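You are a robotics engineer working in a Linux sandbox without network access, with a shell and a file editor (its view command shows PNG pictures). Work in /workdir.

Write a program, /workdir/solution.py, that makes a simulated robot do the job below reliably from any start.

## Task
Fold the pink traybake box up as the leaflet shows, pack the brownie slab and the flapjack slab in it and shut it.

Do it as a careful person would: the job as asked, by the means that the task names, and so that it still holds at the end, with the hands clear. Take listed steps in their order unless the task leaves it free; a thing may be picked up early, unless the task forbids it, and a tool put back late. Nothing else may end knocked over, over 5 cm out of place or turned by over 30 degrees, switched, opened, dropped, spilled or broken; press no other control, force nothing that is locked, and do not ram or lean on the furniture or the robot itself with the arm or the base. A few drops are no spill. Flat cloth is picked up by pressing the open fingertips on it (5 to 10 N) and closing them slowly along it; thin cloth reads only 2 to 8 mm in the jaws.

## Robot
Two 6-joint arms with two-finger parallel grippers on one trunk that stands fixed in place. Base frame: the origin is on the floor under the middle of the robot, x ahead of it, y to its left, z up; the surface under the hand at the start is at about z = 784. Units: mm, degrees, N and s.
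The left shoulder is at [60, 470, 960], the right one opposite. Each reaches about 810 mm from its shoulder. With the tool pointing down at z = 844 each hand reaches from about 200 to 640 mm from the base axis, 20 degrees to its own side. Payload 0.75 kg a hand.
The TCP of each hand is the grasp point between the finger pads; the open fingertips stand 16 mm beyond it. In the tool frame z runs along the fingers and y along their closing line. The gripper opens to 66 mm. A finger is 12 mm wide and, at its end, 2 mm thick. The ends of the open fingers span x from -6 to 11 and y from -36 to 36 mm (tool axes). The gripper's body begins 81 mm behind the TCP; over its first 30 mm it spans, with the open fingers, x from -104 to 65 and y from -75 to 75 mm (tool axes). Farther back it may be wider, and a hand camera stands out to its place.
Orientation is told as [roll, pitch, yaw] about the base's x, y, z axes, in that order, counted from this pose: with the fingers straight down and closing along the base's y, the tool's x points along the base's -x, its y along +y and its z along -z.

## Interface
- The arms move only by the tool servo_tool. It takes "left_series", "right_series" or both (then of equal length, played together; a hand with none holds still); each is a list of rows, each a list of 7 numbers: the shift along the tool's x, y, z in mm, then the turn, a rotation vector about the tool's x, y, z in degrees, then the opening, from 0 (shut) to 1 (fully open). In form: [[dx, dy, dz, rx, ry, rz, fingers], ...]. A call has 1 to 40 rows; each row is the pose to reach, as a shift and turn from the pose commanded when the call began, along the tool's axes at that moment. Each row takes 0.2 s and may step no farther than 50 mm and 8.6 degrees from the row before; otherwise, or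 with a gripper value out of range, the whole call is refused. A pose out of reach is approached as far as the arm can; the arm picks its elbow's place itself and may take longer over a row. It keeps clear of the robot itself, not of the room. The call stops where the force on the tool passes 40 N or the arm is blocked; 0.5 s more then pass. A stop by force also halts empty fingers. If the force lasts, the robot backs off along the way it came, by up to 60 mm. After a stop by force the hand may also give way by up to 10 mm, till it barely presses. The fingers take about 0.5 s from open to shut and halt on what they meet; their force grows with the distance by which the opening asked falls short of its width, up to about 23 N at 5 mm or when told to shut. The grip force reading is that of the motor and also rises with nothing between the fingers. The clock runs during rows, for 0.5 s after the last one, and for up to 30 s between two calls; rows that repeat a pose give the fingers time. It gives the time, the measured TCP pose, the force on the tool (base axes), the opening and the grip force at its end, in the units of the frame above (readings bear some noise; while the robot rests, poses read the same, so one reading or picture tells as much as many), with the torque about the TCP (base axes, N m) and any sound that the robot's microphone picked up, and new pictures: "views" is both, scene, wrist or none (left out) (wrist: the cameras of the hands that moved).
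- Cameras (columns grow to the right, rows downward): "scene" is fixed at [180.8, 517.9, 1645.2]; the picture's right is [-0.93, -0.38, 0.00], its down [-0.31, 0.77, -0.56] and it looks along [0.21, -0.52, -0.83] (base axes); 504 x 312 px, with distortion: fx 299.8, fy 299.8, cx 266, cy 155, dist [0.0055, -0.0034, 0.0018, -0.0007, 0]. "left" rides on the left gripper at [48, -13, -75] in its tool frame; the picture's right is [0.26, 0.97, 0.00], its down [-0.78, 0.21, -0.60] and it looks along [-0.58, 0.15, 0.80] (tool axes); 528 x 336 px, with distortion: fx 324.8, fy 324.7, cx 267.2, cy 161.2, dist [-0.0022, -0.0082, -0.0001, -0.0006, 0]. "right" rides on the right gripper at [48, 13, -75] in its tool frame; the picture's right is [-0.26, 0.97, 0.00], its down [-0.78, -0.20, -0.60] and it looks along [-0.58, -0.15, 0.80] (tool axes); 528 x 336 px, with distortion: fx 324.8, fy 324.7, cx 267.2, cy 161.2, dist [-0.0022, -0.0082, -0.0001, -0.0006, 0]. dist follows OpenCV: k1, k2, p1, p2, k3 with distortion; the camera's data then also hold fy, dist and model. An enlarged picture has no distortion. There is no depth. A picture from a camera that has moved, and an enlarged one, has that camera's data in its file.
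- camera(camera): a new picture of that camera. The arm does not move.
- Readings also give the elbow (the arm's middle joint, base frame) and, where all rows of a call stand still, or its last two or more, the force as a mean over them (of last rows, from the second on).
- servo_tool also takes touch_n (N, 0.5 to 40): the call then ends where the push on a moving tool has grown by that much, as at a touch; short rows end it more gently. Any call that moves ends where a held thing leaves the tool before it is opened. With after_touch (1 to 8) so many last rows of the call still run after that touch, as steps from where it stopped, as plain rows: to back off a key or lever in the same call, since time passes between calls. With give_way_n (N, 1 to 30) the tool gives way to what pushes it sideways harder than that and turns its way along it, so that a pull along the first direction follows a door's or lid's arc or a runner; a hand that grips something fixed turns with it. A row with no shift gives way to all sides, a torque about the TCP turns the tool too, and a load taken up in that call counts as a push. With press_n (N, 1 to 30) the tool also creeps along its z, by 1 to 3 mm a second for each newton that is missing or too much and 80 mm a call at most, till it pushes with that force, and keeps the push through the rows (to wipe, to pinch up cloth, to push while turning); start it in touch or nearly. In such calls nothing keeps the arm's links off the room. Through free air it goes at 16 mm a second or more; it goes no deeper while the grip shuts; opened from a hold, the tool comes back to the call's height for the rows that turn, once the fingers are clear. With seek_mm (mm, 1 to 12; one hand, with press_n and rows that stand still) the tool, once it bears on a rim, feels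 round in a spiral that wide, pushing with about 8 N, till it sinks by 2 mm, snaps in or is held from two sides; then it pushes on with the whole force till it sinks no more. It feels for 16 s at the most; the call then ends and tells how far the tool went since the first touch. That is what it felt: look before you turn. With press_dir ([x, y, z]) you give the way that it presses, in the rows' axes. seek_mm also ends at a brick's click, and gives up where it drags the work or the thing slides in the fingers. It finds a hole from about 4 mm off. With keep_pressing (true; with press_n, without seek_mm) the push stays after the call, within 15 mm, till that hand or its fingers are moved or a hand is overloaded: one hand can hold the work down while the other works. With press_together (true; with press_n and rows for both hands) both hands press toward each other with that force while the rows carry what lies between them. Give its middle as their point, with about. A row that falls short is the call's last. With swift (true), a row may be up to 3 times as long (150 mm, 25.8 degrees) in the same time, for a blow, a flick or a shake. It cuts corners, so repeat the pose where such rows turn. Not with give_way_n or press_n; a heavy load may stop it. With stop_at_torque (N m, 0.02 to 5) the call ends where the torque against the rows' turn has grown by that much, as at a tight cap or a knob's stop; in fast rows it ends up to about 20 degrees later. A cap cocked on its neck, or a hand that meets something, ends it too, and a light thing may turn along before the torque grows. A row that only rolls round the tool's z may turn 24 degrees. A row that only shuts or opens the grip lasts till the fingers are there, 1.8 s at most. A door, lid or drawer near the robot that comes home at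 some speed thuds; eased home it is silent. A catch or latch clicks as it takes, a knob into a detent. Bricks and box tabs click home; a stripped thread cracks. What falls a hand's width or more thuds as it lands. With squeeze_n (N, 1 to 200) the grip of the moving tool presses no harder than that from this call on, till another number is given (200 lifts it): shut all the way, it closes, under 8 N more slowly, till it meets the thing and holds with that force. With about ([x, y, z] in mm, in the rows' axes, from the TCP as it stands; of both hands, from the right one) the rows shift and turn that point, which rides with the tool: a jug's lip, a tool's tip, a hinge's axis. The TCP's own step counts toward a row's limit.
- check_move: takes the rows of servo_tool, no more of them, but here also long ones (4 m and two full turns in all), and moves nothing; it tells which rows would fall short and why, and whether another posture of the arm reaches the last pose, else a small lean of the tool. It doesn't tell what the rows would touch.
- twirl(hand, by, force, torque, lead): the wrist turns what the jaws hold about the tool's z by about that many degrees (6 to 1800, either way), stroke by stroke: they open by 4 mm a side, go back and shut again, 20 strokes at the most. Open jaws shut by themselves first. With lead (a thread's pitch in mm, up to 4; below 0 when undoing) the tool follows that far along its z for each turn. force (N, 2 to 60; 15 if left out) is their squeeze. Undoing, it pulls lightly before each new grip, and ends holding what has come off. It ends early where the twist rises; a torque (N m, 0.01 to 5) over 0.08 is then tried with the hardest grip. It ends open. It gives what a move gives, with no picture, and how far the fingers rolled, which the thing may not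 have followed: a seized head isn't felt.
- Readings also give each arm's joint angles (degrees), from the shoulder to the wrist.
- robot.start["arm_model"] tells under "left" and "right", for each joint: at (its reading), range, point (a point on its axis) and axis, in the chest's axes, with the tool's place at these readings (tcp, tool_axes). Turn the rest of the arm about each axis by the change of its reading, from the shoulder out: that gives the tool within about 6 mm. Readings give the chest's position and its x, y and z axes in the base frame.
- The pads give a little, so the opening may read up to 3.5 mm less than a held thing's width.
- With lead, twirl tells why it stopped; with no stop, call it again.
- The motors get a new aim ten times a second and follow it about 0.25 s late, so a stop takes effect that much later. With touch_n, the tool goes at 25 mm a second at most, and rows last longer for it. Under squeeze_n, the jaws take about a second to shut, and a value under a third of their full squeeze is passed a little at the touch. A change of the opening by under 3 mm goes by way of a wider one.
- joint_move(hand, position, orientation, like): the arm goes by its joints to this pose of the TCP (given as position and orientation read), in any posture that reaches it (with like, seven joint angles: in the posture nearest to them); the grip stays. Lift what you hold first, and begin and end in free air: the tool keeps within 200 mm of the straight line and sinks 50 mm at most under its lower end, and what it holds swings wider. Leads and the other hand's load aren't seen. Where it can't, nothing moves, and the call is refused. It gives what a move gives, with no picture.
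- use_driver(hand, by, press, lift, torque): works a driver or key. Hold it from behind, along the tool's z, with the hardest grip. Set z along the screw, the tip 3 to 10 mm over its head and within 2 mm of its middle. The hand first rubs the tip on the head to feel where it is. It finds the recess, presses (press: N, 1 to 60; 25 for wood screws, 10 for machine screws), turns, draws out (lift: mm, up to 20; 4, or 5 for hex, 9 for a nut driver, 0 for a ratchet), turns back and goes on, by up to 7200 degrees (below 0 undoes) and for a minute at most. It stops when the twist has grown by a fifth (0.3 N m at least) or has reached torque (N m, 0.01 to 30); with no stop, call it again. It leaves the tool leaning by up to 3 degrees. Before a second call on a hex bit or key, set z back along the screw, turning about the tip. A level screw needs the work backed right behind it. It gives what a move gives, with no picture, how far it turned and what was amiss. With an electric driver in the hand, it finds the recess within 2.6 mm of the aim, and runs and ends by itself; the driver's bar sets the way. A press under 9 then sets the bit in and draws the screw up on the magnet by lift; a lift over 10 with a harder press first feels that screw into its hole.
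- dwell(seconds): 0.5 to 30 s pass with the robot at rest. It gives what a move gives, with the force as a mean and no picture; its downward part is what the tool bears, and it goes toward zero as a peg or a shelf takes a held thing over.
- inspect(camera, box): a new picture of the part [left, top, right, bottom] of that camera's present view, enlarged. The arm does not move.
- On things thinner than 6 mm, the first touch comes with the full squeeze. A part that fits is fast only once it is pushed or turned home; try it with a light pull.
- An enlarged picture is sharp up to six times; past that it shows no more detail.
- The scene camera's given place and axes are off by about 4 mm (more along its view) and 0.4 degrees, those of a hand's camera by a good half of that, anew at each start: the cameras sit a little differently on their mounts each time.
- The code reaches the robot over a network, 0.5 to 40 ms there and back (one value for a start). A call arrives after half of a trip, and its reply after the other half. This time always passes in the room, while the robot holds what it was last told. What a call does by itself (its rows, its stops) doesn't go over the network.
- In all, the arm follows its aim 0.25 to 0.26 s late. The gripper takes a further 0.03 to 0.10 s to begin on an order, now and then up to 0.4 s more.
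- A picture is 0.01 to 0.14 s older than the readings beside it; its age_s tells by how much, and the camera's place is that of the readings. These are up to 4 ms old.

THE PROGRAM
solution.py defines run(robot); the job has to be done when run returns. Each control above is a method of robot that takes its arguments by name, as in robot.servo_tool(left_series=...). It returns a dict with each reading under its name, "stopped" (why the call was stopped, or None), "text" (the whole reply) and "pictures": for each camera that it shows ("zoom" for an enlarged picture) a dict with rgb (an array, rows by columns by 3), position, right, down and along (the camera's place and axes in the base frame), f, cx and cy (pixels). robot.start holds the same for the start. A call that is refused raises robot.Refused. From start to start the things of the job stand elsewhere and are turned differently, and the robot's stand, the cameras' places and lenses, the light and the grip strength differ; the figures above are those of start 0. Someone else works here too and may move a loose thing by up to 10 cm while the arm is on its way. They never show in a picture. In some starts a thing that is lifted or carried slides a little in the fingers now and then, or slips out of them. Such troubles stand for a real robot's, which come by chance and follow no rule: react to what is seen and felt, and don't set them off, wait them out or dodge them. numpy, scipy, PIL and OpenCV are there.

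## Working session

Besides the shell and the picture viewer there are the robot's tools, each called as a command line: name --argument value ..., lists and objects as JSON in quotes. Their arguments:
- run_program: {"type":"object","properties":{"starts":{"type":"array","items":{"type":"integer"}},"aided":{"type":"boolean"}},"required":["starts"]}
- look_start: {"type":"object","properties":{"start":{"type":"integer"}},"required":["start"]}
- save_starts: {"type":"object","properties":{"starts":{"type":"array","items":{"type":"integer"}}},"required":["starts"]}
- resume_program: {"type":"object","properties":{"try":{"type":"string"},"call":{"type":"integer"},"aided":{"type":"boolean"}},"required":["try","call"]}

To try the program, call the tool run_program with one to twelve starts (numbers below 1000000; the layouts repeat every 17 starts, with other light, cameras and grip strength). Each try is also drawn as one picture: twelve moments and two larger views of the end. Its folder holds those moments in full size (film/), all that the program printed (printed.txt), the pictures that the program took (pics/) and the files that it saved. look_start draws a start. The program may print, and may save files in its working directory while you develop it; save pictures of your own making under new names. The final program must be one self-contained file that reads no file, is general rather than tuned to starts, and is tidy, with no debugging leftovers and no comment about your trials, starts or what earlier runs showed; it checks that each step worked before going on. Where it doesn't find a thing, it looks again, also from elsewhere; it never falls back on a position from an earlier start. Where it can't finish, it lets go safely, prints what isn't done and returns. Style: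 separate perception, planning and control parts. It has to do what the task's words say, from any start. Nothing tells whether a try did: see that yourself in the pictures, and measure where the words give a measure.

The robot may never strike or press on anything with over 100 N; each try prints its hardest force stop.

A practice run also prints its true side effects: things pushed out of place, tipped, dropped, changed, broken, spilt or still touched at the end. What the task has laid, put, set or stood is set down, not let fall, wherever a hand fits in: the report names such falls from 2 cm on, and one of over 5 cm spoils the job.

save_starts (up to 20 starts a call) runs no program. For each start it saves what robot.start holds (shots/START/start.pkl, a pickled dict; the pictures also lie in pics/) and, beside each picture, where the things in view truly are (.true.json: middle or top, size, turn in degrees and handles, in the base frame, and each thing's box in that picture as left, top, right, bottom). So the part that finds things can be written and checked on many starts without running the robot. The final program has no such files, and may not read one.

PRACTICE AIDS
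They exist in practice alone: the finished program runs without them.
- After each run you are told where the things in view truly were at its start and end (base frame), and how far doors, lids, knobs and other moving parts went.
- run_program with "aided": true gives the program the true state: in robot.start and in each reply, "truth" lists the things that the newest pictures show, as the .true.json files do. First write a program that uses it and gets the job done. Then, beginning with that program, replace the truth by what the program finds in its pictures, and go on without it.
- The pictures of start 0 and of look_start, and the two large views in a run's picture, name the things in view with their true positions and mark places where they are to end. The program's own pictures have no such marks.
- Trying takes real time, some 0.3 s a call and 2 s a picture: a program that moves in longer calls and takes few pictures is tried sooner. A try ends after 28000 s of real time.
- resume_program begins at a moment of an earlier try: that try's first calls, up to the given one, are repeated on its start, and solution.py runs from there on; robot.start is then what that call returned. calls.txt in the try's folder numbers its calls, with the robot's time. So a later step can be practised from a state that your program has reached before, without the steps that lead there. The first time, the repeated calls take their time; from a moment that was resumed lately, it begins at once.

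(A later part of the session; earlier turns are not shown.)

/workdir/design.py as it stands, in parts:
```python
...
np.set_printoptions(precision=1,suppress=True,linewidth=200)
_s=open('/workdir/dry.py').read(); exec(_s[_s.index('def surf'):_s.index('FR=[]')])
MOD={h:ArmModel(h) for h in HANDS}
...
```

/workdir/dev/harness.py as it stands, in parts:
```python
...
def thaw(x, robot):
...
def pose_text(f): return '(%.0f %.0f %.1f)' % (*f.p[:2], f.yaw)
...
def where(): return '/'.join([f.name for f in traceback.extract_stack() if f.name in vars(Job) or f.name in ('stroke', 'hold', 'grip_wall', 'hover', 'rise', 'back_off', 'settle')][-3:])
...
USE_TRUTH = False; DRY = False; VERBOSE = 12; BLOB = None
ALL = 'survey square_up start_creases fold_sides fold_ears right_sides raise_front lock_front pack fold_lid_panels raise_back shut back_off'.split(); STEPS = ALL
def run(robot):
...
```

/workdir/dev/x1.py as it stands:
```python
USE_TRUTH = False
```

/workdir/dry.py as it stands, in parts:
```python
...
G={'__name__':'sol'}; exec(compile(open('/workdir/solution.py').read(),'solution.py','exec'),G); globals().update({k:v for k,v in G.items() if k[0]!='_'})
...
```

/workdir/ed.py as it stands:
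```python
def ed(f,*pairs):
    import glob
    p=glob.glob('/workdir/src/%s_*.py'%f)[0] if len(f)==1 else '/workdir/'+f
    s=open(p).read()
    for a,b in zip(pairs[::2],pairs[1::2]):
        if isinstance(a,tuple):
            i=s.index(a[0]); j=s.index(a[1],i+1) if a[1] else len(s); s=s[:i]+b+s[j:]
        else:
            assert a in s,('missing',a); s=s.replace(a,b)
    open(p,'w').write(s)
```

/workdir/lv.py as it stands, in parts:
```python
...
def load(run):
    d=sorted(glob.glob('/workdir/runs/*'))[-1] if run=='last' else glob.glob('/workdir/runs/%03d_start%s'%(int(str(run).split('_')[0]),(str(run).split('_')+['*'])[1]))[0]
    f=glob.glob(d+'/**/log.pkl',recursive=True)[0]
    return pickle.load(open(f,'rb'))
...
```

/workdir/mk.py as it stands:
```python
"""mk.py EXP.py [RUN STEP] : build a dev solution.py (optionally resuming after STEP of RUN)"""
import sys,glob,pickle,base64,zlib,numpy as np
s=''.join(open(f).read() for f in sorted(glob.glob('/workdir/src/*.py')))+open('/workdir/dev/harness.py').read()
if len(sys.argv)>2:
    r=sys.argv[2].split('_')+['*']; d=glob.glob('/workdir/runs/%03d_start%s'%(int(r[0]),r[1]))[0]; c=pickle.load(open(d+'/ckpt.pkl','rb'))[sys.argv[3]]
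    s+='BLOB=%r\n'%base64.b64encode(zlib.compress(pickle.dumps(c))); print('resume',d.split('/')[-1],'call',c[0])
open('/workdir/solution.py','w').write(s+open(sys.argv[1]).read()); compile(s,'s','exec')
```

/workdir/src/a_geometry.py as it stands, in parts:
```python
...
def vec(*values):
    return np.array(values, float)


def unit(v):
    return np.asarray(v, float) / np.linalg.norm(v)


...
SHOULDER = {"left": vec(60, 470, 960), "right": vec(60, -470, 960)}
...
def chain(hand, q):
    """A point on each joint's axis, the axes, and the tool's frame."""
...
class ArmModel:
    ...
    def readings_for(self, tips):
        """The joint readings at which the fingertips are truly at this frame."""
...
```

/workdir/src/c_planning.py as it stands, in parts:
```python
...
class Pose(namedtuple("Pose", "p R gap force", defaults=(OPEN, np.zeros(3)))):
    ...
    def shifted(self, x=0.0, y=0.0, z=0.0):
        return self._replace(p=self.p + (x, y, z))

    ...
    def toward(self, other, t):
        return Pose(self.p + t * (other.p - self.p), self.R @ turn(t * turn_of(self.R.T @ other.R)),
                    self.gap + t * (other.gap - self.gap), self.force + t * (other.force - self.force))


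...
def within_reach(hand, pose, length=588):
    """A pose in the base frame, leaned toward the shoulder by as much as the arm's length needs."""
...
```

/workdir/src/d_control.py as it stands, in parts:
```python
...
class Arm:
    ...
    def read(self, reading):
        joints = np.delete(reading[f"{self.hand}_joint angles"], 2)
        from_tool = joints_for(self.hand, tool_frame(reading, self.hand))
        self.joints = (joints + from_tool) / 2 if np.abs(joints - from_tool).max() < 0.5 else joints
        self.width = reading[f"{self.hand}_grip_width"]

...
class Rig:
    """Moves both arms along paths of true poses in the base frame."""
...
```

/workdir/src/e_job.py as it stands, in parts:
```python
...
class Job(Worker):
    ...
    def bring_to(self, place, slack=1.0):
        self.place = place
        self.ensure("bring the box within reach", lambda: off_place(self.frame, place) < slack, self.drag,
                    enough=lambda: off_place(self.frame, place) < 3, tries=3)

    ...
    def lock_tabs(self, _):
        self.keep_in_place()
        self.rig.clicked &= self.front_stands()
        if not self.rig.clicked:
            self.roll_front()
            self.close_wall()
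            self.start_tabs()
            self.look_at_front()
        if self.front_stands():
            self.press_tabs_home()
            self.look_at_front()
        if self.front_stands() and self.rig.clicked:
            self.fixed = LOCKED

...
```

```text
truly, at the start (base frame, mm): pink traybake box middle [439.0, 98.0, 785.0], turned -8.0 degrees; brownie slab middle [360.0, -165.0, 793.0], turned 13.0 degrees; pink traybake box inside top [439.0, 100.0, 787.0], turned -8.0 degrees; flapjack slab middle [609.0, -148.0, 793.0], turned -152.0 degrees; pink traybake box left side middle [329.0, 113.0, 785.0], turned to -0.0 degrees (shut 90.0, open 0.0); pink traybake box left back ear middle [343.0, 215.0, 785.0], turned to 0.0 degrees (shut 90.0, open 0.0); pink traybake box back wall middle [453.0, 203.0, 785.0], turned to -0.0 degrees (shut 90.0, open 0.0); pink traybake box left front ear middle [315.0, 11.0, 785.0], turned to -0.0 degrees (shut 90.0, open 0.0); pink traybake box left lid wing middle [369.0, 320.0, 785.0], turned to 0.0 degrees (shut 90.0, open 0.0); pink traybake box front wall middle [424.0, -7.0, 785.0], turned to -0.0 degrees (shut 90.0, open 0.0); pink traybake box lid middle [467.0, 303.0, 785.0], turned to 0.0 degrees (shut 90.0, open 0.0); pink traybake box wall top middle [420.0, -40.0, 785.0], turned to -0.0 degrees (shut 90.0, open 0.0); pink traybake box right side middle [549.0, 83.0, 785.0], turned to -0.0 degrees (shut 90.0, open 0.0); pink traybake box right back ear middle [563.0, 184.0, 785.0], turned to 0.0 degrees (shut 90.0, open 0.0); pink traybake box inner wall middle [415.0, -72.0, 785.0], turned to -0.0 degrees (shut 90.0, open 0.0); pink traybake box right lid wing middle [566.0, 293.0, 785.0], turned to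 0.0 degrees (shut 90.0, open 0.0)
truly, at the end (base frame, mm): pink traybake box middle [400.0, -37.0, 785.0], turned 0.0 degrees; bundled apron middle [418.0, 752.0, 844.0], turned -82.0 degrees; pink traybake box wall top middle [400.0, -111.0, 844.0], turned to 91.8 degrees (shut 90.0, open 0.0); pink traybake box front wall middle [400.0, -114.0, 815.0], turned to 89.5 degrees (shut 90.0, open 0.0); pink traybake box inner wall middle [400.0, -107.0, 815.0], turned to 87.5 degrees (shut 90.0, open 0.0); pink traybake box lid flap middle [400.0, -103.0, 813.0], turned to 85.3 degrees (shut 90.0, open 0.0); bundled apron middle [420.0, 765.0, 806.0], turned -90.0 degrees; pink traybake box back wall middle [401.0, 40.0, 815.0], turned to 88.0 degrees (shut 90.0, open 0.0); pink traybake box lid middle [400.0, -30.0, 841.0], turned to 94.5 degrees (shut 90.0, open 0.0)
truly, parts that move: pink traybake box left side turns from 90 (shut) to 0 (open) degrees: -0 at the start, -0 to 148 on the way, 89.7 at the end; pink traybake box left back ear turns from 90 (shut) to 0 (open) degrees: 0 at the start, -32.5 to 145.6 on the way, 89.5 at the end; pink traybake box back wall turns from 90 (shut) to 0 (open) degrees: -0 at the start, -0.2 to 90.4 on the way, 88 at the end; pink traybake box left front ear turns from 90 (shut) to 0 (open) degrees: -0 at the start, -32.6 to 144.9 on the way, 89.6 at the end; pink traybake box left lid wing turns from 90 (shut) to 0 (open) degrees: 0 at the start, 0 to 158.7 on the way, 94.4 at the end; pink traybake box front wall turns from 90 (shut) to 0 (open) degrees: -0 at the start, -0.2 to 90.4 on the way, 89.5 at the end; pink traybake box lid turns from 90 (shut) to 0 (open) degrees: 0 at the start, -2.6 to 94.5 on the way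, 94.5 at the end; pink traybake box wall top turns from 90 (shut) to 0 (open) degrees: -0 at the start, -0 to 96.9 on the way, 91.8 at the end
The box is folded, packed and shut.

start 135: the program ran to its end; ended at 1151 s after 601 calls; force stops 0; side effects: none; picture: runs/068_start135/film.png
truly, at the start (base frame, mm): pink traybake box middle [464.0, 130.0, 785.0], turned 36.0 degrees; brownie slab middle [349.0, -106.0, 793.0], turned -64.0 degrees; pink traybake box inside top [463.0, 131.0, 787.0], turned 36.0 degrees; flapjack slab middle [648.0, -100.0, 793.0], turned 64.0 degrees; pink traybake box left back ear middle [314.0, 147.0, 785.0], turned to 0.0 degrees (shut 90.0, open 0.0); pink traybake box left side middle [374.0, 64.0, 785.0], turned to -0.0 degrees (shut 90.0, open 0.0); pink traybake box back wall middle [401.0, 216.0, 785.0], turned to -0.0 degrees (shut 90.0, open 0.0); pink traybake box left lid wing middle [260.0, 242.0, 785.0], turned to 0.0 degrees (shut 90.0, open 0.0); pink traybake box lid middle [342.0, 297.0, 785.0], turned to -0.0 degrees (shut 90.0, open 0.0); pink traybake box left front ear middle [435.0, -18.0, 785.0], turned to -0.0 degrees (shut 90.0, open 0.0); pink traybake box front wall middle [526.0, 44.0, 785.0], turned to -0.0 degrees (shut 90.0, open 0.0); pink traybake box right back ear middle [493.0, 278.0, 785.0], turned to 0.0 degrees (shut 90.0, open 0.0); pink traybake box right side middle [554.0, 195.0, 785.0], turned to -0.0 degrees (shut 90.0, open 0.0); pink traybake box lid flap middle [285.0, 375.0, 785.0], turned to 0.0 degrees (shut 90.0, open 0.0); pink traybake box right lid wing middle [420.0, 359.0, 785.0], turned to 0.0 degrees (shut 90.0, open 0.0); pink traybake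 box wall top middle [546.0, 17.0, 785.0], turned to -0.0 degrees (shut 90.0, open 0.0)
truly, at the end (base frame, mm): pink traybake box middle [405.0, -28.0, 785.0], turned 1.0 degrees; pink traybake box wall top middle [406.0, -102.0, 844.0], turned to 91.6 degrees (shut 90.0, open 0.0); pink traybake box front wall middle [406.0, -105.0, 815.0], turned to 89.5 degrees (shut 90.0, open 0.0); pink traybake box inner wall middle [406.0, -98.0, 815.0], turned to 87.7 degrees (shut 90.0, open 0.0); pink traybake box lid flap middle [406.0, -93.0, 813.0], turned to 85.4 degrees (shut 90.0, open 0.0); bundled apron middle [468.0, 802.0, 844.0], turned -82.0 degrees; pink traybake box back wall middle [404.0, 50.0, 815.0], turned to 88.0 degrees (shut 90.0, open 0.0)
truly, parts that move: pink traybake box left back ear turns from 90 (shut) to 0 (open) degrees: 0 at the start, -29.6 to 145.7 on the way, 89.5 at the end; pink traybake box left side turns from 90 (shut) to 0 (open) degrees: -0 at the start, -0 to 147.4 on the way, 89.7 at the end; pink traybake box back wall turns from 90 (shut) to 0 (open) degrees: -0 at the start, -0.6 to 90.4 on the way, 88 at the end; pink traybake box left lid wing turns from 90 (shut) to 0 (open) degrees: 0 at the start, 0 to 158.4 on the way, 94 at the end; pink traybake box lid turns from 90 (shut) to 0 (open) degrees: -0 at the start, -2.6 to 94.4 on the way, 94.4 at the end; pink traybake box left front ear turns from 90 (shut) to 0 (open) degrees: -0 at the start, -29.7 to 143.8 on the way, 89.6 at the end; pink traybake box front wall turns from 90 (shut) to 0 (open) degrees: -0 at the start, -0.2 to 90.4 on the way, 89.5 at the end; pink traybake box right back ear turns from 90 (shut) to 0 (open) degrees: 0 at the start, -28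 to 145.9 on the way, 89.5 at the end
The box is folded, packed and shut.

start 136: the program ran to its end; ended at 1155 s after 591 calls; force stops 0; side effects: none; picture: runs/068_start136/film.png
truly, at the start (base frame, mm): pink traybake box middle [486.0, 55.0, 785.0], turned 19.0 degrees; brownie slab middle [382.0, -227.0, 793.0], turned 172.0 degrees; pink traybake box inside top [486.0, 57.0, 787.0], turned 19.0 degrees; flapjack slab middle [531.0, -239.0, 793.0], turned -131.0 degrees; pink traybake box left back ear middle [348.0, 115.0, 785.0], turned to 0.0 degrees (shut 90.0, open 0.0); pink traybake box left lid wing middle [323.0, 221.0, 785.0], turned to 0.0 degrees (shut 90.0, open 0.0); pink traybake box left side middle [381.0, 18.0, 785.0], turned to -0.0 degrees (shut 90.0, open 0.0); pink traybake box back wall middle [451.0, 155.0, 785.0], turned to -0.0 degrees (shut 90.0, open 0.0); pink traybake box left front ear middle [416.0, -78.0, 785.0], turned to -0.0 degrees (shut 90.0, open 0.0); pink traybake box lid middle [418.0, 251.0, 785.0], turned to 0.0 degrees (shut 90.0, open 0.0); pink traybake box inner wall middle [543.0, -107.0, 785.0], turned to -0.0 degrees (shut 90.0, open 0.0); pink traybake box lid flap middle [386.0, 342.0, 785.0], turned to 0.0 degrees (shut 90.0, open 0.0); pink traybake box wall top middle [532.0, -76.0, 785.0], turned to -0.0 degrees (shut 90.0, open 0.0); pink traybake box front wall middle [522.0, -45.0, 785.0], turned to -0.0 degrees (shut 90.0, open 0.0); pink traybake box right back ear middle [557.0, 189.0, 785.0], turned to 0.0 degrees (shut 90.0, open 0.0); pink traybake box right lid wing middle [510.0, 287.0, 785.0], turned to 0.0 degrees (shut 90.0, open 0.0)
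truly, at the end (base frame, mm): pink traybake box middle [410.0, -33.0, 785.0], turned 0.0 degrees; bundled apron middle [468.0, 702.0, 844.0], turned -82.0 degrees; pink traybake box wall top middle [410.0, -106.0, 844.0], turned to 91.6 degrees (shut 90.0, open 0.0); pink traybake box front wall middle [410.0, -110.0, 815.0], turned to 89.5 degrees (shut 90.0, open 0.0); pink traybake box inner wall middle [410.0, -102.0, 815.0], turned to 87.7 degrees (shut 90.0, open 0.0); pink traybake box lid flap middle [410.0, -98.0, 813.0], turned to 85.3 degrees (shut 90.0, open 0.0); pink traybake box left back ear middle [357.0, 41.0, 815.0], turned to 89.5 degrees (shut 90.0, open 0.0); pink traybake box back wall middle [410.0, 45.0, 815.0], turned to 88.0 degrees (shut 90.0, open 0.0); pink traybake box lid middle [410.0, -26.0, 841.0], turned to 94.5 degrees (shut 90.0, open 0.0); pink traybake box left side middle [328.0, -33.0, 815.0], turned to 89.7 degrees (shut 90.0, open 0.0)
truly, parts that move: pink traybake box left back ear turns from 90 (shut) to 0 (open) degrees: 0 at the start, -30.5 to 145.3 on the way, 89.5 at the end; pink traybake box left lid wing turns from 90 (shut) to 0 (open) degrees: 0 at the start, 0 to 159.4 on the way, 94.5 at the end; pink traybake box left side turns from 90 (shut) to 0 (open) degrees: -0 at the start, -0 to 147.6 on the way, 89.7 at the end; pink traybake box back wall turns from 90 (shut) to 0 (open) degrees: -0 at the start, -0.5 to 90.4 on the way, 88 at the end; pink traybake box left front ear turns from 90 (shut) to 0 (open) degrees: -0 at the start, -30.6 to 145.4 on the way, 89.6 at the end; pink traybake box lid turns from 90 (shut) to 0 (open) degrees: 0 at the start, -2.6 to 94.5 on the way, 94.5 at the end;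 pink traybake box inner wall turns from 90 (shut) to 0 (open) degrees: -0 at the start, -0 to 105 on the way, 87.7 at the end; pink traybake box lid flap turns from 90 (shut) to 0 (open) degrees: 0 at the start, 0 to 109.6 on the way, 85.3 at the end
Trouble while trying to pack the brownie: the brownie isn't where it was
The box is folded, packed and shut.

start 137: the program ran to its end; ended at 1166 s after 593 calls; force stops 0; side effects: none; picture: runs/068_start137/film.png
truly, at the start (base frame, mm): pink traybake box middle [423.0, 185.0, 785.0], turned -28.0 degrees; brownie slab middle [377.0, -137.0, 793.0], turned -18.0 degrees; pink traybake box inside top [424.0, 187.0, 787.0], turned -28.0 degrees; flapjack slab middle [548.0, -92.0, 793.0], turned 26.0 degrees; pink traybake box inner wall middle [343.0, 33.0, 785.0], turned to -0.0 degrees (shut 90.0, open 0.0); pink traybake box wall top middle [358.0, 62.0, 785.0], turned to -0.0 degrees (shut 90.0, open 0.0); pink traybake box left side middle [325.0, 237.0, 785.0], turned to -0.0 degrees (shut 90.0, open 0.0); pink traybake box front wall middle [374.0, 91.0, 785.0], turned to -0.0 degrees (shut 90.0, open 0.0); pink traybake box left front ear middle [277.0, 146.0, 785.0], turned to -0.0 degrees (shut 90.0, open 0.0); pink traybake box left back ear middle [373.0, 328.0, 785.0], turned to 0.0 degrees (shut 90.0, open 0.0); pink traybake box right front ear middle [474.0, 43.0, 785.0], turned to -0.0 degrees (shut 90.0, open 0.0); pink traybake box back wall middle [472.0, 279.0, 785.0], turned to -0.0 degrees (shut 90.0, open 0.0); pink traybake box right side middle [522.0, 133.0, 785.0], turned to -0.0 degrees (shut 90.0, open 0.0); pink traybake box left lid wing middle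 [433.0, 418.0, 785.0], turned to 0.0 degrees (shut 90.0, open 0.0); pink traybake box right back ear middle [569.0, 224.0, 785.0], turned to 0.0 degrees (shut 90.0, open 0.0); pink traybake box lid middle [519.0, 369.0, 785.0], turned to 0.0 degrees (shut 90.0, open 0.0)
truly, at the end (base frame, mm): pink traybake box middle [402.0, -34.0, 785.0], turned 0.0 degrees; pink traybake box wall top middle [402.0, -107.0, 845.0], turned to 82.8 degrees (shut 90.0, open 0.0); pink traybake box front wall middle [402.0, -110.0, 815.0], turned to 89.6 degrees (shut 90.0, open 0.0); pink traybake box inner wall middle [402.0, -103.0, 816.0], turned to 96.5 degrees (shut 90.0, open 0.0); pink traybake box lid flap middle [402.0, -99.0, 816.0], turned to 86.8 degrees (shut 90.0, open 0.0); bundled apron middle [418.0, 802.0, 844.0], turned -82.0 degrees; bundled apron middle [420.0, 815.0, 806.0], turned -90.0 degrees; pink traybake box left back ear middle [350.0, 40.0, 815.0], turned to 89.5 degrees (shut 90.0, open 0.0); pink traybake box back wall middle [402.0, 44.0, 815.0], turned to 88.1 degrees (shut 90.0, open 0.0); pink traybake box lid middle [402.0, -27.0, 843.0], turned to 93.1 degrees (shut 90.0, open 0.0); pink traybake box left side middle [320.0, -34.0, 815.0], turned to 89.4 degrees (shut 90.0, open 0.0); pink traybake box left lid wing middle [327.0, -30.0, 820.0], turned to 94.9 degrees (shut 90.0, open 0.0)
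truly, parts that move: pink traybake box inner wall turns from 90 (shut) to 0 (open) degrees: -0 at the start, -0 to 118.8 on the way, 96.5 at the end; pink traybake box wall top turns from 90 (shut) to 0 (open) degrees: -0 at the start, -0 to 85.9 on the way, 82.8 at the end; pink traybake box left side turns from 90 (shut) to 0 (open) degrees: -0 at the start, -0 to 147.5 on the way, 89.4 at the end; pink traybake box front wall turns from 90 (shut) to 0 (open) degrees: -0 at the start, -0.3 to 90.4 on the way, 89.6 at the end; pink traybake box left front ear turns from 90 (shut) to 0 (open) degrees: -0 at the start, -30.6 to 144.1 on the way, 89.6 at the end; pink traybake box left back ear turns from 90 (shut) to 0 (open) degrees: 0 at the start, -30.5 to 146.1 on the way, 89.5 at the end; pink traybake box right front ear turns from 90 (shut) to 0 (open) degrees: -0 at the start, -28.3 to 147.1 on the way, 89.6 at the end; pink traybake box back wall turns from 90 (shut) to 0 (open) degrees: -0 at the start, -2.7 to 90.4 on the way, 88.1 at the end
The box is folded, packed and shut.

start 138: the program ran to its end; ended at 1169 s after 596 calls; force stops 0; side effects: none; picture: runs/068_start138/film.png
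truly, at the start (base frame, mm): pink traybake box middle [366.0, 107.0, 785.0], turned 7.0 degrees; brownie slab middle [354.0, -156.0, 793.0], turned 9.0 degrees; pink traybake box inside top [366.0, 109.0, 787.0], turned 7.0 degrees; flapjack slab middle [516.0, -170.0, 793.0], turned -22.0 degrees; pink traybake box inner wall middle [388.0, -63.0, 785.0], turned to -0.0 degrees (shut 90.0, open 0.0); pink traybake box wall top middle [384.0, -31.0, 785.0], turned to -0.0 degrees (shut 90.0, open 0.0); pink traybake box left front ear middle [269.0, -9.0, 785.0], turned to -0.0 degrees (shut 90.0, open 0.0); pink traybake box front wall middle [380.0, 2.0, 785.0], turned to -0.0 degrees (shut 90.0, open 0.0); pink traybake box back wall middle [353.0, 213.0, 785.0], turned to -0.0 degrees (shut 90.0, open 0.0); pink traybake box left back ear middle [243.0, 195.0, 785.0], turned to 0.0 degrees (shut 90.0, open 0.0); pink traybake box left side middle [256.0, 93.0, 785.0], turned to -0.0 degrees (shut 90.0, open 0.0); pink traybake box lid middle [340.0, 313.0, 785.0], turned to 0.0 degrees (shut 90.0, open 0.0); pink traybake box left lid wing middle [241.0, 304.0, 785.0], turned to 0.0 degrees (shut 90.0, open 0.0); pink traybake box right back ear middle [463.0, 223.0, 785.0], turned to 0.0 degrees (shut 90.0, open 0.0); pink traybake box right front ear middle [489.0, 20.0, 785.0], turned to -0.0 degrees (shut 90.0, open 0.0); pink traybake box right side middle [476.0, 121.0, 785.0], turned to -0.0 degrees (shut 90.0, open 0.0)
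truly, at the end (base frame, mm): pink traybake box middle [401.0, -34.0, 785.0], turned 1.0 degrees; bundled apron middle [418.0, 752.0, 844.0], turned -82.0 degrees; pink traybake box wall top middle [402.0, -107.0, 844.0], turned to 92.2 degrees (shut 90.0, open 0.0); pink traybake box front wall middle [402.0, -111.0, 815.0], turned to 89.5 degrees (shut 90.0, open 0.0); pink traybake box inner wall middle [402.0, -104.0, 815.0], turned to 87.2 degrees (shut 90.0, open 0.0); pink traybake box lid flap middle [401.0, -99.0, 813.0], turned to 85.3 degrees (shut 90.0, open 0.0); pink traybake box back wall middle [400.0, 44.0, 815.0], turned to 88.0 degrees (shut 90.0, open 0.0); pink traybake box left back ear middle [348.0, 39.0, 815.0], turned to 89.5 degrees (shut 90.0, open 0.0); pink traybake box lid middle [401.0, -27.0, 841.0], turned to 94.5 degrees (shut 90.0, open 0.0); pink traybake box left side middle [319.0, -35.0, 815.0], turned to 89.7 degrees (shut 90.0, open 0.0)
truly, parts that move: pink traybake box inner wall turns from 90 (shut) to 0 (open) degrees: -0 at the start, -0 to 108.6 on the way, 87.2 at the end; pink traybake box wall top turns from 90 (shut) to 0 (open) degrees: -0 at the start, -0 to 97.2 on the way, 92.2 at the end; pink traybake box left front ear turns from 90 (shut) to 0 (open) degrees: -0 at the start, -36.3 to 144.7 on the way, 89.6 at the end; pink traybake box front wall turns from 90 (shut) to 0 (open) degrees: -0 at the start, -0.2 to 90.4 on the way, 89.5 at the end; pink traybake box back wall turns from 90 (shut) to 0 (open) degrees: -0 at the start, -0.2 to 90.4 on the way, 88 at the end; pink traybake box left back ear turns from 90 (shut) to 0 (open) degrees: 0 at the start, -36.3 to 146 on the way, 89.5 at the end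; pink traybake box left side turns from 90 (shut) to 0 (open) degrees: -0 at the start, -0 to 148.9 on the way, 89.7 at the end; pink traybake box lid turns from 90 (shut) to 0 (open) degrees: 0 at the start, -2.6 to 94.5 on the way, 94.5 at the end
Trouble while carrying the brownie: stopped in row 11 (right hand): the held thing left the tool; the commanded pose is now the measured one
Trouble while trying to pack the brownie: the brownie isn't in the jaws
The box is folded, packed and shut.

start 141: the program ran to its end; ended at 1109 s after 558 calls; force stops 0; side effects: none; picture: runs/068_start141/film.png
truly, at the start (base frame, mm): pink traybake box middle [383.0, 44.0, 785.0], turned -20.0 degrees; brownie slab middle [400.0, -236.0, 793.0], turned 171.0 degrees; pink traybake box inside top [384.0, 45.0, 787.0], turned -20.0 degrees; flapjack slab middle [558.0, -186.0, 793.0], turned -142.0 degrees; pink traybake box left side middle [279.0, 82.0, 785.0], turned to -0.0 degrees (shut 90.0, open 0.0); pink traybake box left front ear middle [244.0, -15.0, 785.0], turned to -0.0 degrees (shut 90.0, open 0.0); pink traybake box left back ear middle [314.0, 178.0, 785.0], turned to 0.0 degrees (shut 90.0, open 0.0); pink traybake box inner wall middle [325.0, -118.0, 785.0], turned to 0.0 degrees (shut 90.0, open 0.0); pink traybake box front wall middle [347.0, -56.0, 785.0], turned to -0.0 degrees (shut 90.0, open 0.0); pink traybake box wall top middle [336.0, -87.0, 785.0], turned to -0.0 degrees (shut 90.0, open 0.0); pink traybake box back wall middle [420.0, 144.0, 785.0], turned to -0.0 degrees (shut 90.0, open 0.0); pink traybake box right front ear middle [453.0, -91.0, 785.0], turned to -0.0 degrees (shut 90.0, open 0.0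); pink traybake box left lid wing middle [362.0, 276.0, 785.0], turned to 0.0 degrees (shut 90.0, open 0.0); pink traybake box right side middle [488.0, 6.0, 785.0], turned to -0.0 degrees (shut 90.0, open 0.0); pink traybake box lid middle [454.0, 239.0, 785.0], turned to 0.0 degrees (shut 90.0, open 0.0); pink traybake box right back ear middle [523.0, 102.0, 785.0], turned to 0.0 degrees (shut 90.0, open 0.0)
truly, at the end (base frame, mm): pink traybake box middle [402.0, -24.0, 785.0], turned 0.0 degrees; bundled apron middle [418.0, 702.0, 844.0], turned -82.0 degrees; bundled apron middle [420.0, 715.0, 806.0], turned -90.0 degrees; pink traybake box wall top middle [402.0, -98.0, 844.0], turned to 91.6 degrees (shut 90.0, open 0.0); pink traybake box left front ear middle [350.0, -98.0, 815.0], turned to 89.6 degrees (shut 90.0, open 0.0); pink traybake box front wall middle [402.0, -101.0, 815.0], turned to 89.5 degrees (shut 90.0, open 0.0); pink traybake box inner wall middle [402.0, -94.0, 815.0], turned to 87.7 degrees (shut 90.0, open 0.0); pink traybake box lid flap middle [402.0, -89.0, 813.0], turned to 85.3 degrees (shut 90.0, open 0.0); pink traybake box back wall middle [401.0, 53.0, 815.0], turned to 88.0 degrees (shut 90.0, open 0.0)
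truly, parts that move: pink traybake box left side turns from 90 (shut) to 0 (open) degrees: -0 at the start, -0 to 146.2 on the way, 89.7 at the end; pink traybake box left front ear turns from 90 (shut) to 0 (open) degrees: -0 at the start, -27.5 to 143 on the way, 89.6 at the end; pink traybake box left back ear turns from 90 (shut) to 0 (open) degrees: 0 at the start, -27.5 to 147.4 on the way, 89.5 at the end; pink traybake box inner wall turns from 90 (shut) to 0 (open) degrees: 0 at the start, 0 to 109.3 on the way, 87.7 at the end; pink traybake box front wall turns from 90 (shut) to 0 (open) degrees: -0 at the start, -0.2 to 90.4 on the way, 89.5 at the end; pink traybake box wall top turns from 90 (shut) to 0 (open) degrees: -0 at the start, -0 to 96.7 on the way, 91.6 at the end; pink traybake box back wall turns from 90 (shut) to 0 (open) degrees: -0 at the start, -0.5 to 90.4 on the way, 88 at the end; pink traybake box right front ear turns from 90 (shut) to 0 (open) degrees: -0 at the start, -28.7 to 146.5 on the way, 89.6 at the end
The box is folded, packed and shut.
```

```bash
cd /workdir; mkdir -p keep/r68 && cp src/*.py keep/r68/; cat dry.py; head -5 runs/068_start137/calls.txt | cut -c1-200; grep -n -i click runs/068_start*/calls.txt | cut -c1-160 | head -20; cat t/w.py
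```

```text
"""dry.py [x y yaw]: run the built solution.py on a fake robot, report clearances"""
import sys,pickle,numpy as np
G={'__name__':'sol'}; exec(compile(open('/workdir/solution.py').read(),'solution.py','exec'),G); globals().update({k:v for k,v in G.items() if k[0]!='_'})
G['DRY']=True; G['VERBOSE']=0
def surf(P):
    h=ConvexHull(P); E={tuple(sorted((s[i],s[j]))) for s in h.simplices for i,j in ((0,1),(1,2),(0,2))}
    return np.vstack([np.linspace(P[a],P[b],int(np.linalg.norm(P[a]-P[b])/12)+2) for a,b in E])
FS=surf(FINGER.points); PS=np.vstack([surf(s.points) for s in PALM])
def pts(p): return np.vstack([(FS+p.gap/2*EY)*(1,s,1) for s in (1,-1)]+[PS])@p.R.T+p.p
def fill(o):
    g=np.mgrid[o[:,0].min():o[:,0].max():10,o[:,1].min():o[:,1].max():10].reshape(2,-1).T
    return lifted(np.vstack([rim_points(o,4),[p for p in g if cv2.pointPolygonTest(o.astype('float32'),tuple(map(float,p)),False)>=0] or o]),1.4)
PP={n:fill(p.outline) for n,p in PANELS.items()}
FR=[]
class Fake:
    Refused=RuntimeError
    def __init__(s): s.start=pickle.load(open('/workdir/shots/11/start.pkl','rb'))
    def attach(s,job): s.job=job
    def dwell(s,**k): return {}
F=Fake(); SEQ={}; F.t=0; F.mv=[]
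_c=Arm.command
def command(a,pose,moving=True):
    SEQ.setdefault(a.hand,[]).append(pose); return _c(a,pose,moving)
Arm.command=command
def send(rig,commands,options):
    job=JOB[0]; n=len(next(iter(SEQ.values()),[])); W={}
    def note(k,v,lim):
        if v<lim: W[k]=min(W.get(k,1e9),v)
    fr=panel_frames(job.angles); names=[f.name for f in traceback.extract_stack()]
    mv=[]; f=sys._getframe()
    while f:
        if f.f_code.co_name in('act','pinch') and 'name' in f.f_locals and not mv: mv=[f.f_locals['name']]
        f=f.f_back
    if 'raise_front' in names or 'lock_tabs' in names or 'grip_wall' in names: mv=['front wall']
    if {'lift_lid','lower_lid','tuck_flap','press_lid'}&set(names) or ('raise_back' in names and 'stroke' in names): mv=mv+['back wall']
    if 'swing' in names or 'hold' in names: mv=[]
    for i in range(n):
        P={h:SEQ[h][i] if h in SEQ else rig.arms[h].pose for h in HANDS}
        P={h:p.opened(60) if p.gap==0 and 'pinch' in names and h=='left' else p for h,p in P.items()}
        note('hands',hand_distance((pts(P['left'])-P['right'].p)@P['right'].R,P['right'].gap).min(),16)
        for h in SEQ:
            p=P[h]; X=pts(p); q=rig.arms[h].model.readings_for(p)
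            note(h[0]+'.elbow',q[2],30); note(h[0]+'.q4',q[4],15); note(h[0]+'.q4max',124-q[4],4); note(h[0]+'.q3',172-abs(q[3]),40); note(h[0]+'.q5',172-abs(q[5]),12)
            note(h[0]+'.platform',np.maximum(X[:,0]-182,X[:,2]-833).min(),15); note(h[0]+'.palmz',X[-len(PS):,2].min()-784,20)
            note(h[0]+'.leaflet',(590+(X[:,2]-784)*.35-X[:,0]).min(),0)
            if 'drag' not in names or 'hold' in names or 'grip_wall' in names:
                for m in PANELS:
                    Q=fr[m].out(PP[m])
                    if any(hangs_on(m,c) for c in mv) or Q[:,2].max()<4: continue
                    note(h[0]+':'+short(m),hand_distance((job.frame.out(Q)-p.p)@p.R,p.gap).min()-1.4,3)
    F.t+=.2*len(next(iter(commands.values())))+.5; rig.reply={'clock':F.t}
    if W: print('  ',where(),' '.join('%s=%.0f'%kv for kv in W.items()))
    for h,c in commands.items():
        a=rig.arms[h]; a.commanded=Frame(*c[-1][:2]); a.joints=a.model.readings_for(a.pose)
        a.width=max(a.pose.gap,56 if 'pinch' in names and 'park' not in names else 46 if a.pose.gap==33 and h=='right' else 8 if job.locked and h=='right' and 15<a.pose.p[2]-784<40 else 0)
    rig.clicked|='press_edge' in names
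    SEQ.clear()
Rig._send=send
def wait(rig,s): F.t+=s
Rig.wait=wait
def jump(rig,h,p):
    a=rig.arms[h]; a.joints=a.model.readings_for(p); a.restart(a.pose.gap,chain(h,a.joints).tool)
Rig.jump=jump
import json
N=int(sys.argv[1]); T={}
for c in ('scene','left','right'): T.update({t['name']:t for t in json.load(open('/workdir/shots/%d/pics/000_%s.true.json'%(N,c)))['things']})
SL={n:Frame.on_table(*T[n+' slab']['centre'][:2],T[n+' slab']['yaw']-90) if n+' slab' in T else Frame.on_table(330,-150,0) for n in SLABS}
def look(job,*ch,guesses=({},)):
    job.angles.update(guesses[-1])
    for c in ch[-1:]:
        if job.angles[c]>80: job.angles[c]=89.
    if ch==('near back ear','far back ear'): job.angles.update(dict.fromkeys(ch,78.))
    return True
Worker.look=Worker.sees=look
def study(job,_):
    job.park(*HANDS)
    if not job.found: t=T['pink traybake box']; job.frame=Frame.on_table(*t['centre'][:2],t['yaw']); job.found=True
    for hand,arm in job.rig.arms.items():
        job.park(OTHER[hand])
        for pose in viewpoints(arm.model,job.frame,8,[arm.joints]+[v.joints for v in job.views if v.hand==hand]):
            job.rig.swing(**{hand:pose}); job.views.append(View(hand,arm.joints,None,0))
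    job.park(*HANDS)
Job.study_blank=study; Eyes.scene=Eyes.hand=lambda *a:None
G['find_slab']=lambda p,n:SL[n]
def fs(p,n,s,l): SL[n]=s; return s
G['fit_slab']=fs
if len(sys.argv)>2: G['STEPS']=sys.argv[2:]
if len(sys.argv)>2 and 'pack' in sys.argv:
    def skip(job): job.angles.update({n:90. for n in CREASES if not hangs_on(n,'back wall')}); job.fixed=LOCKED; job.place=job.frame=work_place((70,115),104,job.slabs.values())
    G['STEPS']=['survey',skip,'pack']
G['run'](F)
1 1.4 s joint_move
2 3.0 s joint_move
3 3.1 s inspect
4 6.3 s servo_tool
5 8.6 s servo_tool
import sys; sys.path.insert(0,"/workdir")
import lv,glob
for d in sorted(sum([glob.glob('runs/%03d_*'%int(a)) for a in sys.argv[1:]],[])):
    r=d[5:8].lstrip('0')+'_'+d.split('start')[1]; L=lv.load(r)
    print(r,' '.join('%.0f%s'%(e['r']['right_grip_width'],'*' if e['r'].get('heard') else '') for e in L if e['tag']=='lock_front' and e['call']=='servo_tool' and 'right_series' in e['kw'] and 1<e['r']['right_grip_width']<24 and (e['kw']['right_series'][-1][6]==0 or e['r'].get('heard'))))
```

View /workdir/runs/068_start137/film.png

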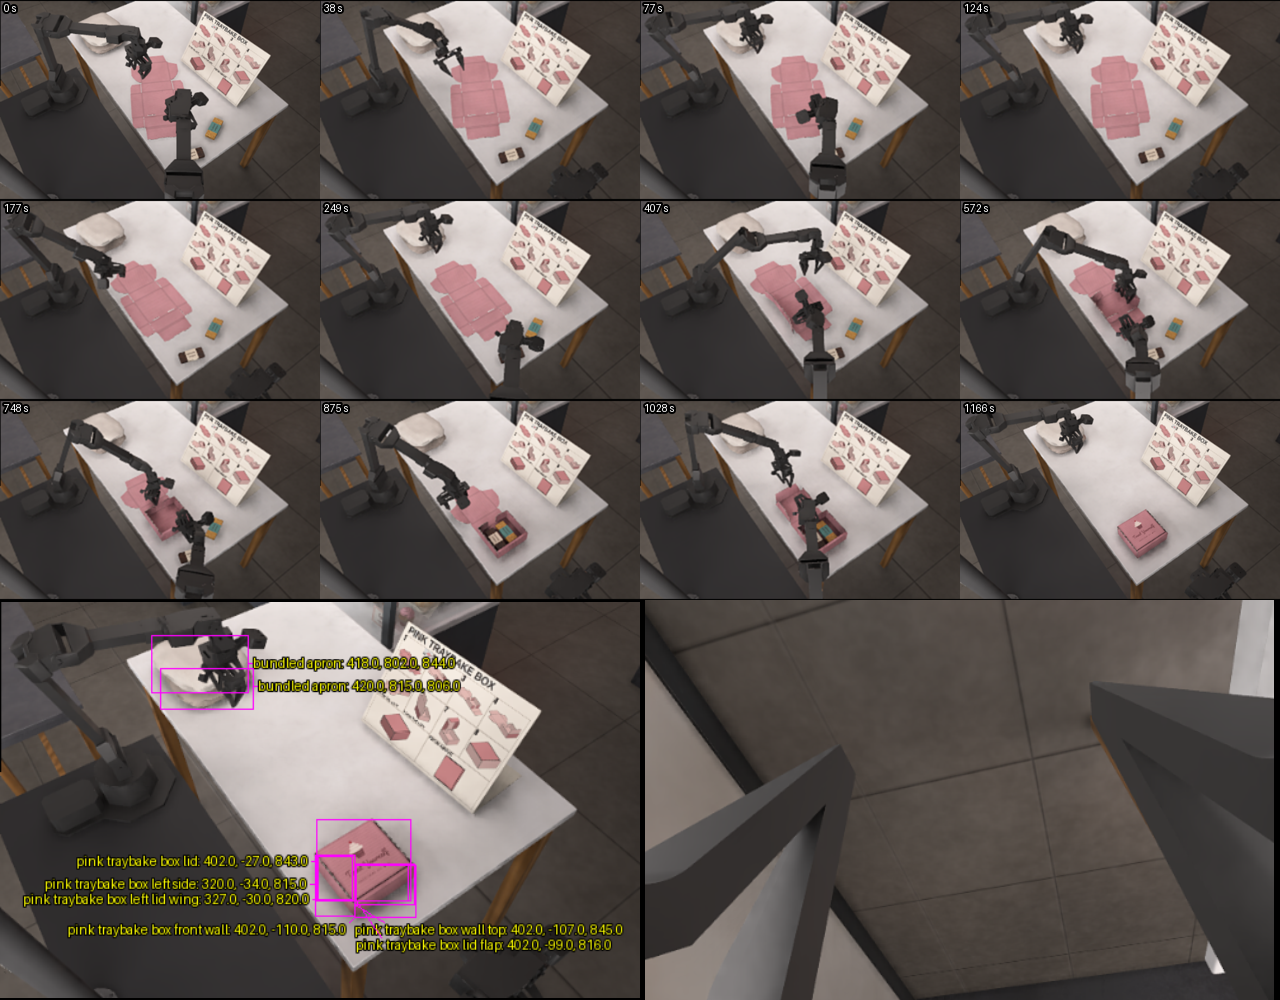

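```bash
cd /workdir; for s in runs/067_start*; do echo -n "${s##*start}: "; sed -n '/== lock_front/,/== pack/p' $s/out.txt | grep -E "SOUND|look_at" | sed -E 's/\([^)]*\)//g; s/ +/ /g; s/look_at_//; s/ [NF][FB]E=[0-9]+//g' | tr '\n' ';'; echo; done
```

```text
112:  SOUND 352 click, click; 358  FR=90 WT=80 IW=99 NS=90; 367  WT=95 IW=85;
113:  SOUND 342 click, click; 348  FR=90 WT=80 IW=99; 357  WT=95 IW=84;
114:  SOUND 344 click, click; 350  FR=90 WT=81 IW=98; 359  WT=95 IW=85;
115:  SOUND 329 click, click; 335  FR=90 WT=80 IW=100; 344  ERR[ 0.6 2.8 -0. ] WT=93 IW=86;
116:  SOUND 353 click, click; 359  FR=90 WT=80 IW=99 NS=90; 368  ERR[ 0.7 3.2 -0.1] WT=94 IW=85 poor202/313;
121:  SOUND 330 click, click; 336  FR=90 WT=80 IW=99; 345  WT=94 IW=85;
122:  SOUND 338 click, click; 344  FR=90 WT=80 IW=99; 353  WT=92 IW=88;
123:  SOUND 326 click, click; 332  FR=90 WT=80 IW=99 NS=90; 341  WT=94 IW=85;
124:  SOUND 408 click, click; 414  FR=90 WT=80 IW=99; 423  WT=94 IW=86;
125:  SOUND 337 click, click; 343  FR=90 WT=81 IW=99; 352  WT=94 IW=85;
126:  SOUND 341 click, click; 347  FR=90 WT=80 IW=99; 356  WT=93 IW=86;
127:  SOUND 331 click, click; 337  FR=90 WT=80 IW=100 NS=90; 346  WT=95 IW=85;
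```

```bash
cd /workdir && cat > t/reach.py <<'E'
"""reach margins (mm of wrist distance) per step, over logged arm models"""
import sys; sys.path.insert(0,"/workdir")
import glob,pickle,io,contextlib
src=open('/workdir/dry.py').read().replace("G['run'](F)","")
src=src.replace("    for i in range(n):\n        P=","    for h in SEQ: REC.setdefault((LOGTAG(),where().split('/')[-1] if 'swing' not in names else 'swing',h),[]).extend(SEQ[h])\n    for i in range(0):\n        P=")
REC={}
def LOGTAG(): return JOB[0].rig.robot.tag
exec(src)
with contextlib.redirect_stdout(io.StringIO()): G['run'](F)
M=[]
for d in sorted(glob.glob('runs/06[4-7]_*')):
    try: j=thaw(pickle.load(open(d+'/ckpt.pkl','rb'))['square_up'][1],None); M.append({h:a.model for h,a in j.rig.arms.items()})
    except Exception as e: pass
print(len(M),'models; place',pose_text(JOB[0].place))
def dist(h,q): c=chain(h,q); return np.linalg.norm(c.points[3]-c.points[0])
LIM=dist('left',vec(0,0,24,0,0,0))
for (tag,w,h),P in REC.items():
    d=[np.linalg.norm(p.p-215.7*p.R[:,2]-SHOULDER[h]) for p in P]; p=P[np.argmax(d)]
    if max(d)<560: continue
    u=unit(p.p-215.7*p.R[:,2]-SHOULDER[h]); pp=p.shifted(*(-60*u))
    m=np.array([LIM-60-dist(h,x[h].readings_for(pp)) for x in M])
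    print('%-16s %-12s %-5s nominal %.0f margin min %.0f med %.0f'%(tag,w,h,max(d),m.min(),np.median(m)),u[:2].round(2))
E
python3 mk.py dev/x1.py; python3 t/reach.py 13; python3 t/reach.py 5 | grep -v swing
```

```text
32 models; place (405 -35 0.0)
survey           swing        right nominal 580 margin min 20 med 24 [0.4 0.9]
square_up        swing        right nominal 571 margin min 27 med 30 [0.4 0.9]
fold_sides       swing        left  nominal 563 margin min 35 med 37 [ 0.9 -0.3]
fold_sides       swing        right nominal 587 margin min 10 med 14 [0.6 0.8]
fold_sides       hold         right nominal 588 margin min 10 med 13 [0.6 0.8]
fold_ears        swing        left  nominal 566 margin min 34 med 36 [ 0.8 -0.6]
fold_ears        stroke       left  nominal 563 margin min 37 med 39 [ 0.8 -0.6]
fold_ears        rise         right nominal 588 margin min 10 med 13 [0.6 0.8]
fold_ears        swing        right nominal 585 margin min 12 med 16 [0.6 0.8]
fold_ears        hold         right nominal 580 margin min 17 med 21 [0.7 0.7]
raise_front      stroke       right nominal 568 margin min 30 med 34 [0.5 0.9]
lock_front       rise         right nominal 565 margin min 33 med 37 [0.4 0.9]
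lock_front       swing        right nominal 587 margin min 11 med 15 [0.4 0.8]
lock_front       roll_front   right nominal 578 margin min 20 med 24 [0.4 0.9]
lock_front       start_tabs   right nominal 581 margin min 17 med 21 [0.4 0.9]
lock_front       press_edge   left  nominal 561 margin min 37 med 39 [ 0.8 -0.6]
lock_front       start_tabs   left  nominal 561 margin min 37 med 40 [ 0.8 -0.6]
pack             swing        right nominal 585 margin min 13 med 16 [0.5 0.9]
pack             pick_up      right nominal 584 margin min 13 med 16 [0.8 0.6]
pack             carry        right nominal 583 margin min 14 med 17 [0.8 0.6]
pack             settle       right nominal 581 margin min 20 med 23 [0.5 0.8]
pack             rise         right nominal 581 margin min 20 med 23 [0.5 0.8]
pack             grip_wall    right nominal 582 margin min 16 med 20 [0.5 0.9]
pack             drag         right nominal 577 margin min 21 med 24 [0.5 0.9]
fold_lid_panels  swing        right nominal 587 margin min 10 med 14 [0.5 0.8]
fold_lid_panels  swing        left  nominal 586 margin min 11 med 13 [ 0.9 -0.4]
fold_lid_panels  hold         right nominal 591 margin min 7 med 10 [0.5 0.8]
fold_lid_panels  stroke       left  nominal 588 margin min 9 med 11 [ 0.9 -0.4]
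raise_back       rise         right nominal 590 margin min 8 med 11 [0.5 0.8]
raise_back       swing        right nominal 571 margin min 26 med 30 [0.5 0.8]
shut             swing        left  nominal 585 margin min 13 med 15 [ 0.4 -0.8]
back_off         swing        left  nominal 562 margin min 35 med 38 [ 0.4 -0.8]
32 models; place (405 -35 0.0)
start_creases    pinch        left  nominal 578 margin min 20 med 22 [ 0.6 -0.8]
fold_sides       hold         right nominal 565 margin min 32 med 35 [0.6 0.8]
fold_sides       stroke       left  nominal 568 margin min 30 med 32 [ 0.9 -0.3]
fold_ears        stroke       left  nominal 582 margin min 19 med 21 [ 0.8 -0.6]
fold_ears        rise         right nominal 567 margin min 30 med 33 [0.6 0.8]
lock_front       press_edge   left  nominal 589 margin min 9 med 12 [ 0.8 -0.6]
lock_front       start_tabs   left  nominal 588 margin min 10 med 12 [ 0.8 -0.6]
pack             carry        right nominal 581 margin min 20 med 23 [0.5 0.8]
pack             settle       right nominal 581 margin min 20 med 23 [0.5 0.8]
pack             rise         right nominal 582 margin min 20 med 23 [0.5 0.8]
fold_lid_panels  hold         right nominal 591 margin min 7 med 10 [0.5 0.8]
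fold_lid_panels  stroke       left  nominal 588 margin min 9 med 11 [ 0.9 -0.4]
raise_back       rise         right nominal 590 margin min 8 med 11 [0.5 0.8]
```

```bash
cd /workdir && python3 - <<'E'
from ed import ed
ed('c','def within_reach(hand, pose, length=588):','def within_reach(hand, pose, length=588, most=60):',
'    for lean in range(1, 60):\n','    for lean in np.arange(0.5, most, 0.5):\n')
ed('d','poses[hand] += [a.toward(b, k / count) for k in range(1, count + 1)]\n        for hand, path in poses.items():\n            if not all','poses[hand] += [within_reach(hand, a.toward(b, k / count), 594, 10) for k in range(1, count + 1)]\n        for hand, path in poses.items():\n            if not all')
ed('e','self.bring_to(self.place, 2.2)','self.bring_to(self.place, 1.8)')
E
python3 mk.py dev/x1.py; python3 dry.py 12 | tail -3; sed -n '/== pack/,$p' runs/065_start105/out.txt | cut -c1-200 | head -12; cat dev/x2.py; cat mk.py
```

```text
   shut/lower_lid l.palmz=16 r:FR=0
== back_off 0 t1057
== end 0 t1066
== pack 383 t758
  399 carry b (-24 2 -1.8)
  407 sight_sl b (-27 22 0.7)
  410 set_down FR=52 WT=52 IW=60 NFE=85 NBE=77(+3~2)
  411 pack_sla b none
  414 pack_sla b none
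  415 pack_sla b none
  417 pack_sla b none
  418 pack_sla b none
  420 pack_sla b none
  421 pack_sla b none
  423 pack_sla b (-26 26 0.4) ERR[-0.3  1.6 -3.  -0.3] tilt 0
STEPS=['lock_front']; VERBOSE=8
"""mk.py EXP.py [RUN STEP] : build a dev solution.py (optionally resuming after STEP of RUN)"""
import sys,glob,pickle,base64,zlib,numpy as np
s=''.join(open(f).read() for f in sorted(glob.glob('/workdir/src/*.py')))+open('/workdir/dev/harness.py').read()
if len(sys.argv)>2:
    r=sys.argv[2].split('_')+['*']; d=glob.glob('/workdir/runs/%03d_start%s'%(int(r[0]),r[1]))[0]; c=pickle.load(open(d+'/ckpt.pkl','rb'))[sys.argv[3]]
    s+='BLOB=%r\n'%base64.b64encode(zlib.compress(pickle.dumps(c))); print('resume',d.split('/')[-1],'call',c[0])
open('/workdir/solution.py','w').write(s+open(sys.argv[1]).read()); compile(s,'s','exec')
```

```bash
cd /workdir && grep -l "== fold_lid" runs/*/out.txt | wc -l; grep -H -E "while carrying|isn't in the jaws" runs/*/out.txt runs/*/printed.txt | cut -c1-170 | head -20; grep -h -E "tilt ([4-9]|[1-9][0-9])" -H runs/0[5-6]*/out.txt | cut -c1-140 | head
```

```text
47
runs/045_start17/out.txt:Trouble while trying to pack the brownie: the brownie isn't in the jaws
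runs/045_start17/out.txt:Trouble while trying to pack the brownie: the brownie isn't in the jaws
runs/045_start17/out.txt:Trouble while trying to pack the brownie: the brownie isn't in the jaws
runs/045_start17/out.txt:Trouble while trying to pack the brownie: the brownie isn't in the jaws
runs/045_start17/out.txt:Trouble while trying to pack the brownie: the brownie isn't in the jaws
runs/045_start19/out.txt:Trouble while trying to pack the brownie: the brownie isn't in the jaws
runs/045_start19/out.txt:Trouble while trying to pack the brownie: the brownie isn't in the jaws
runs/045_start19/out.txt:Trouble while trying to pack the brownie: the brownie isn't in the jaws
runs/045_start19/out.txt:Trouble while trying to pack the brownie: the brownie isn't in the jaws
runs/045_start19/out.txt:Trouble while trying to pack the brownie: the brownie isn't in the jaws
runs/045_start21/out.txt:Trouble while trying to pack the brownie: the brownie isn't in the jaws
runs/045_start21/out.txt:Trouble while trying to pack the brownie: the brownie isn't in the jaws
runs/045_start21/out.txt:Trouble while trying to pack the brownie: the brownie isn't in the jaws
runs/045_start21/out.txt:Trouble while trying to pack the brownie: the brownie isn't in the jaws
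runs/045_start21/out.txt:Trouble while trying to pack the brownie: the brownie isn't in the jaws
runs/045_start27/out.txt:Trouble while trying to pack the brownie: the brownie isn't in the jaws
runs/045_start27/out.txt:Trouble while trying to pack the brownie: the brownie isn't in the jaws
runs/045_start27/out.txt:Trouble while trying to pack the brownie: the brownie isn't in the jaws
runs/045_start27/out.txt:Trouble while trying to pack the brownie: the brownie isn't in the jaws
runs/045_start27/out.txt:Trouble while trying to pack the brownie: the brownie isn't in the jaws
runs/065_start101/out.txt:  418 carry f (173 -199 -28.0) ERR[-1.8  2.6  0.8 -0. ] tilt 4
```

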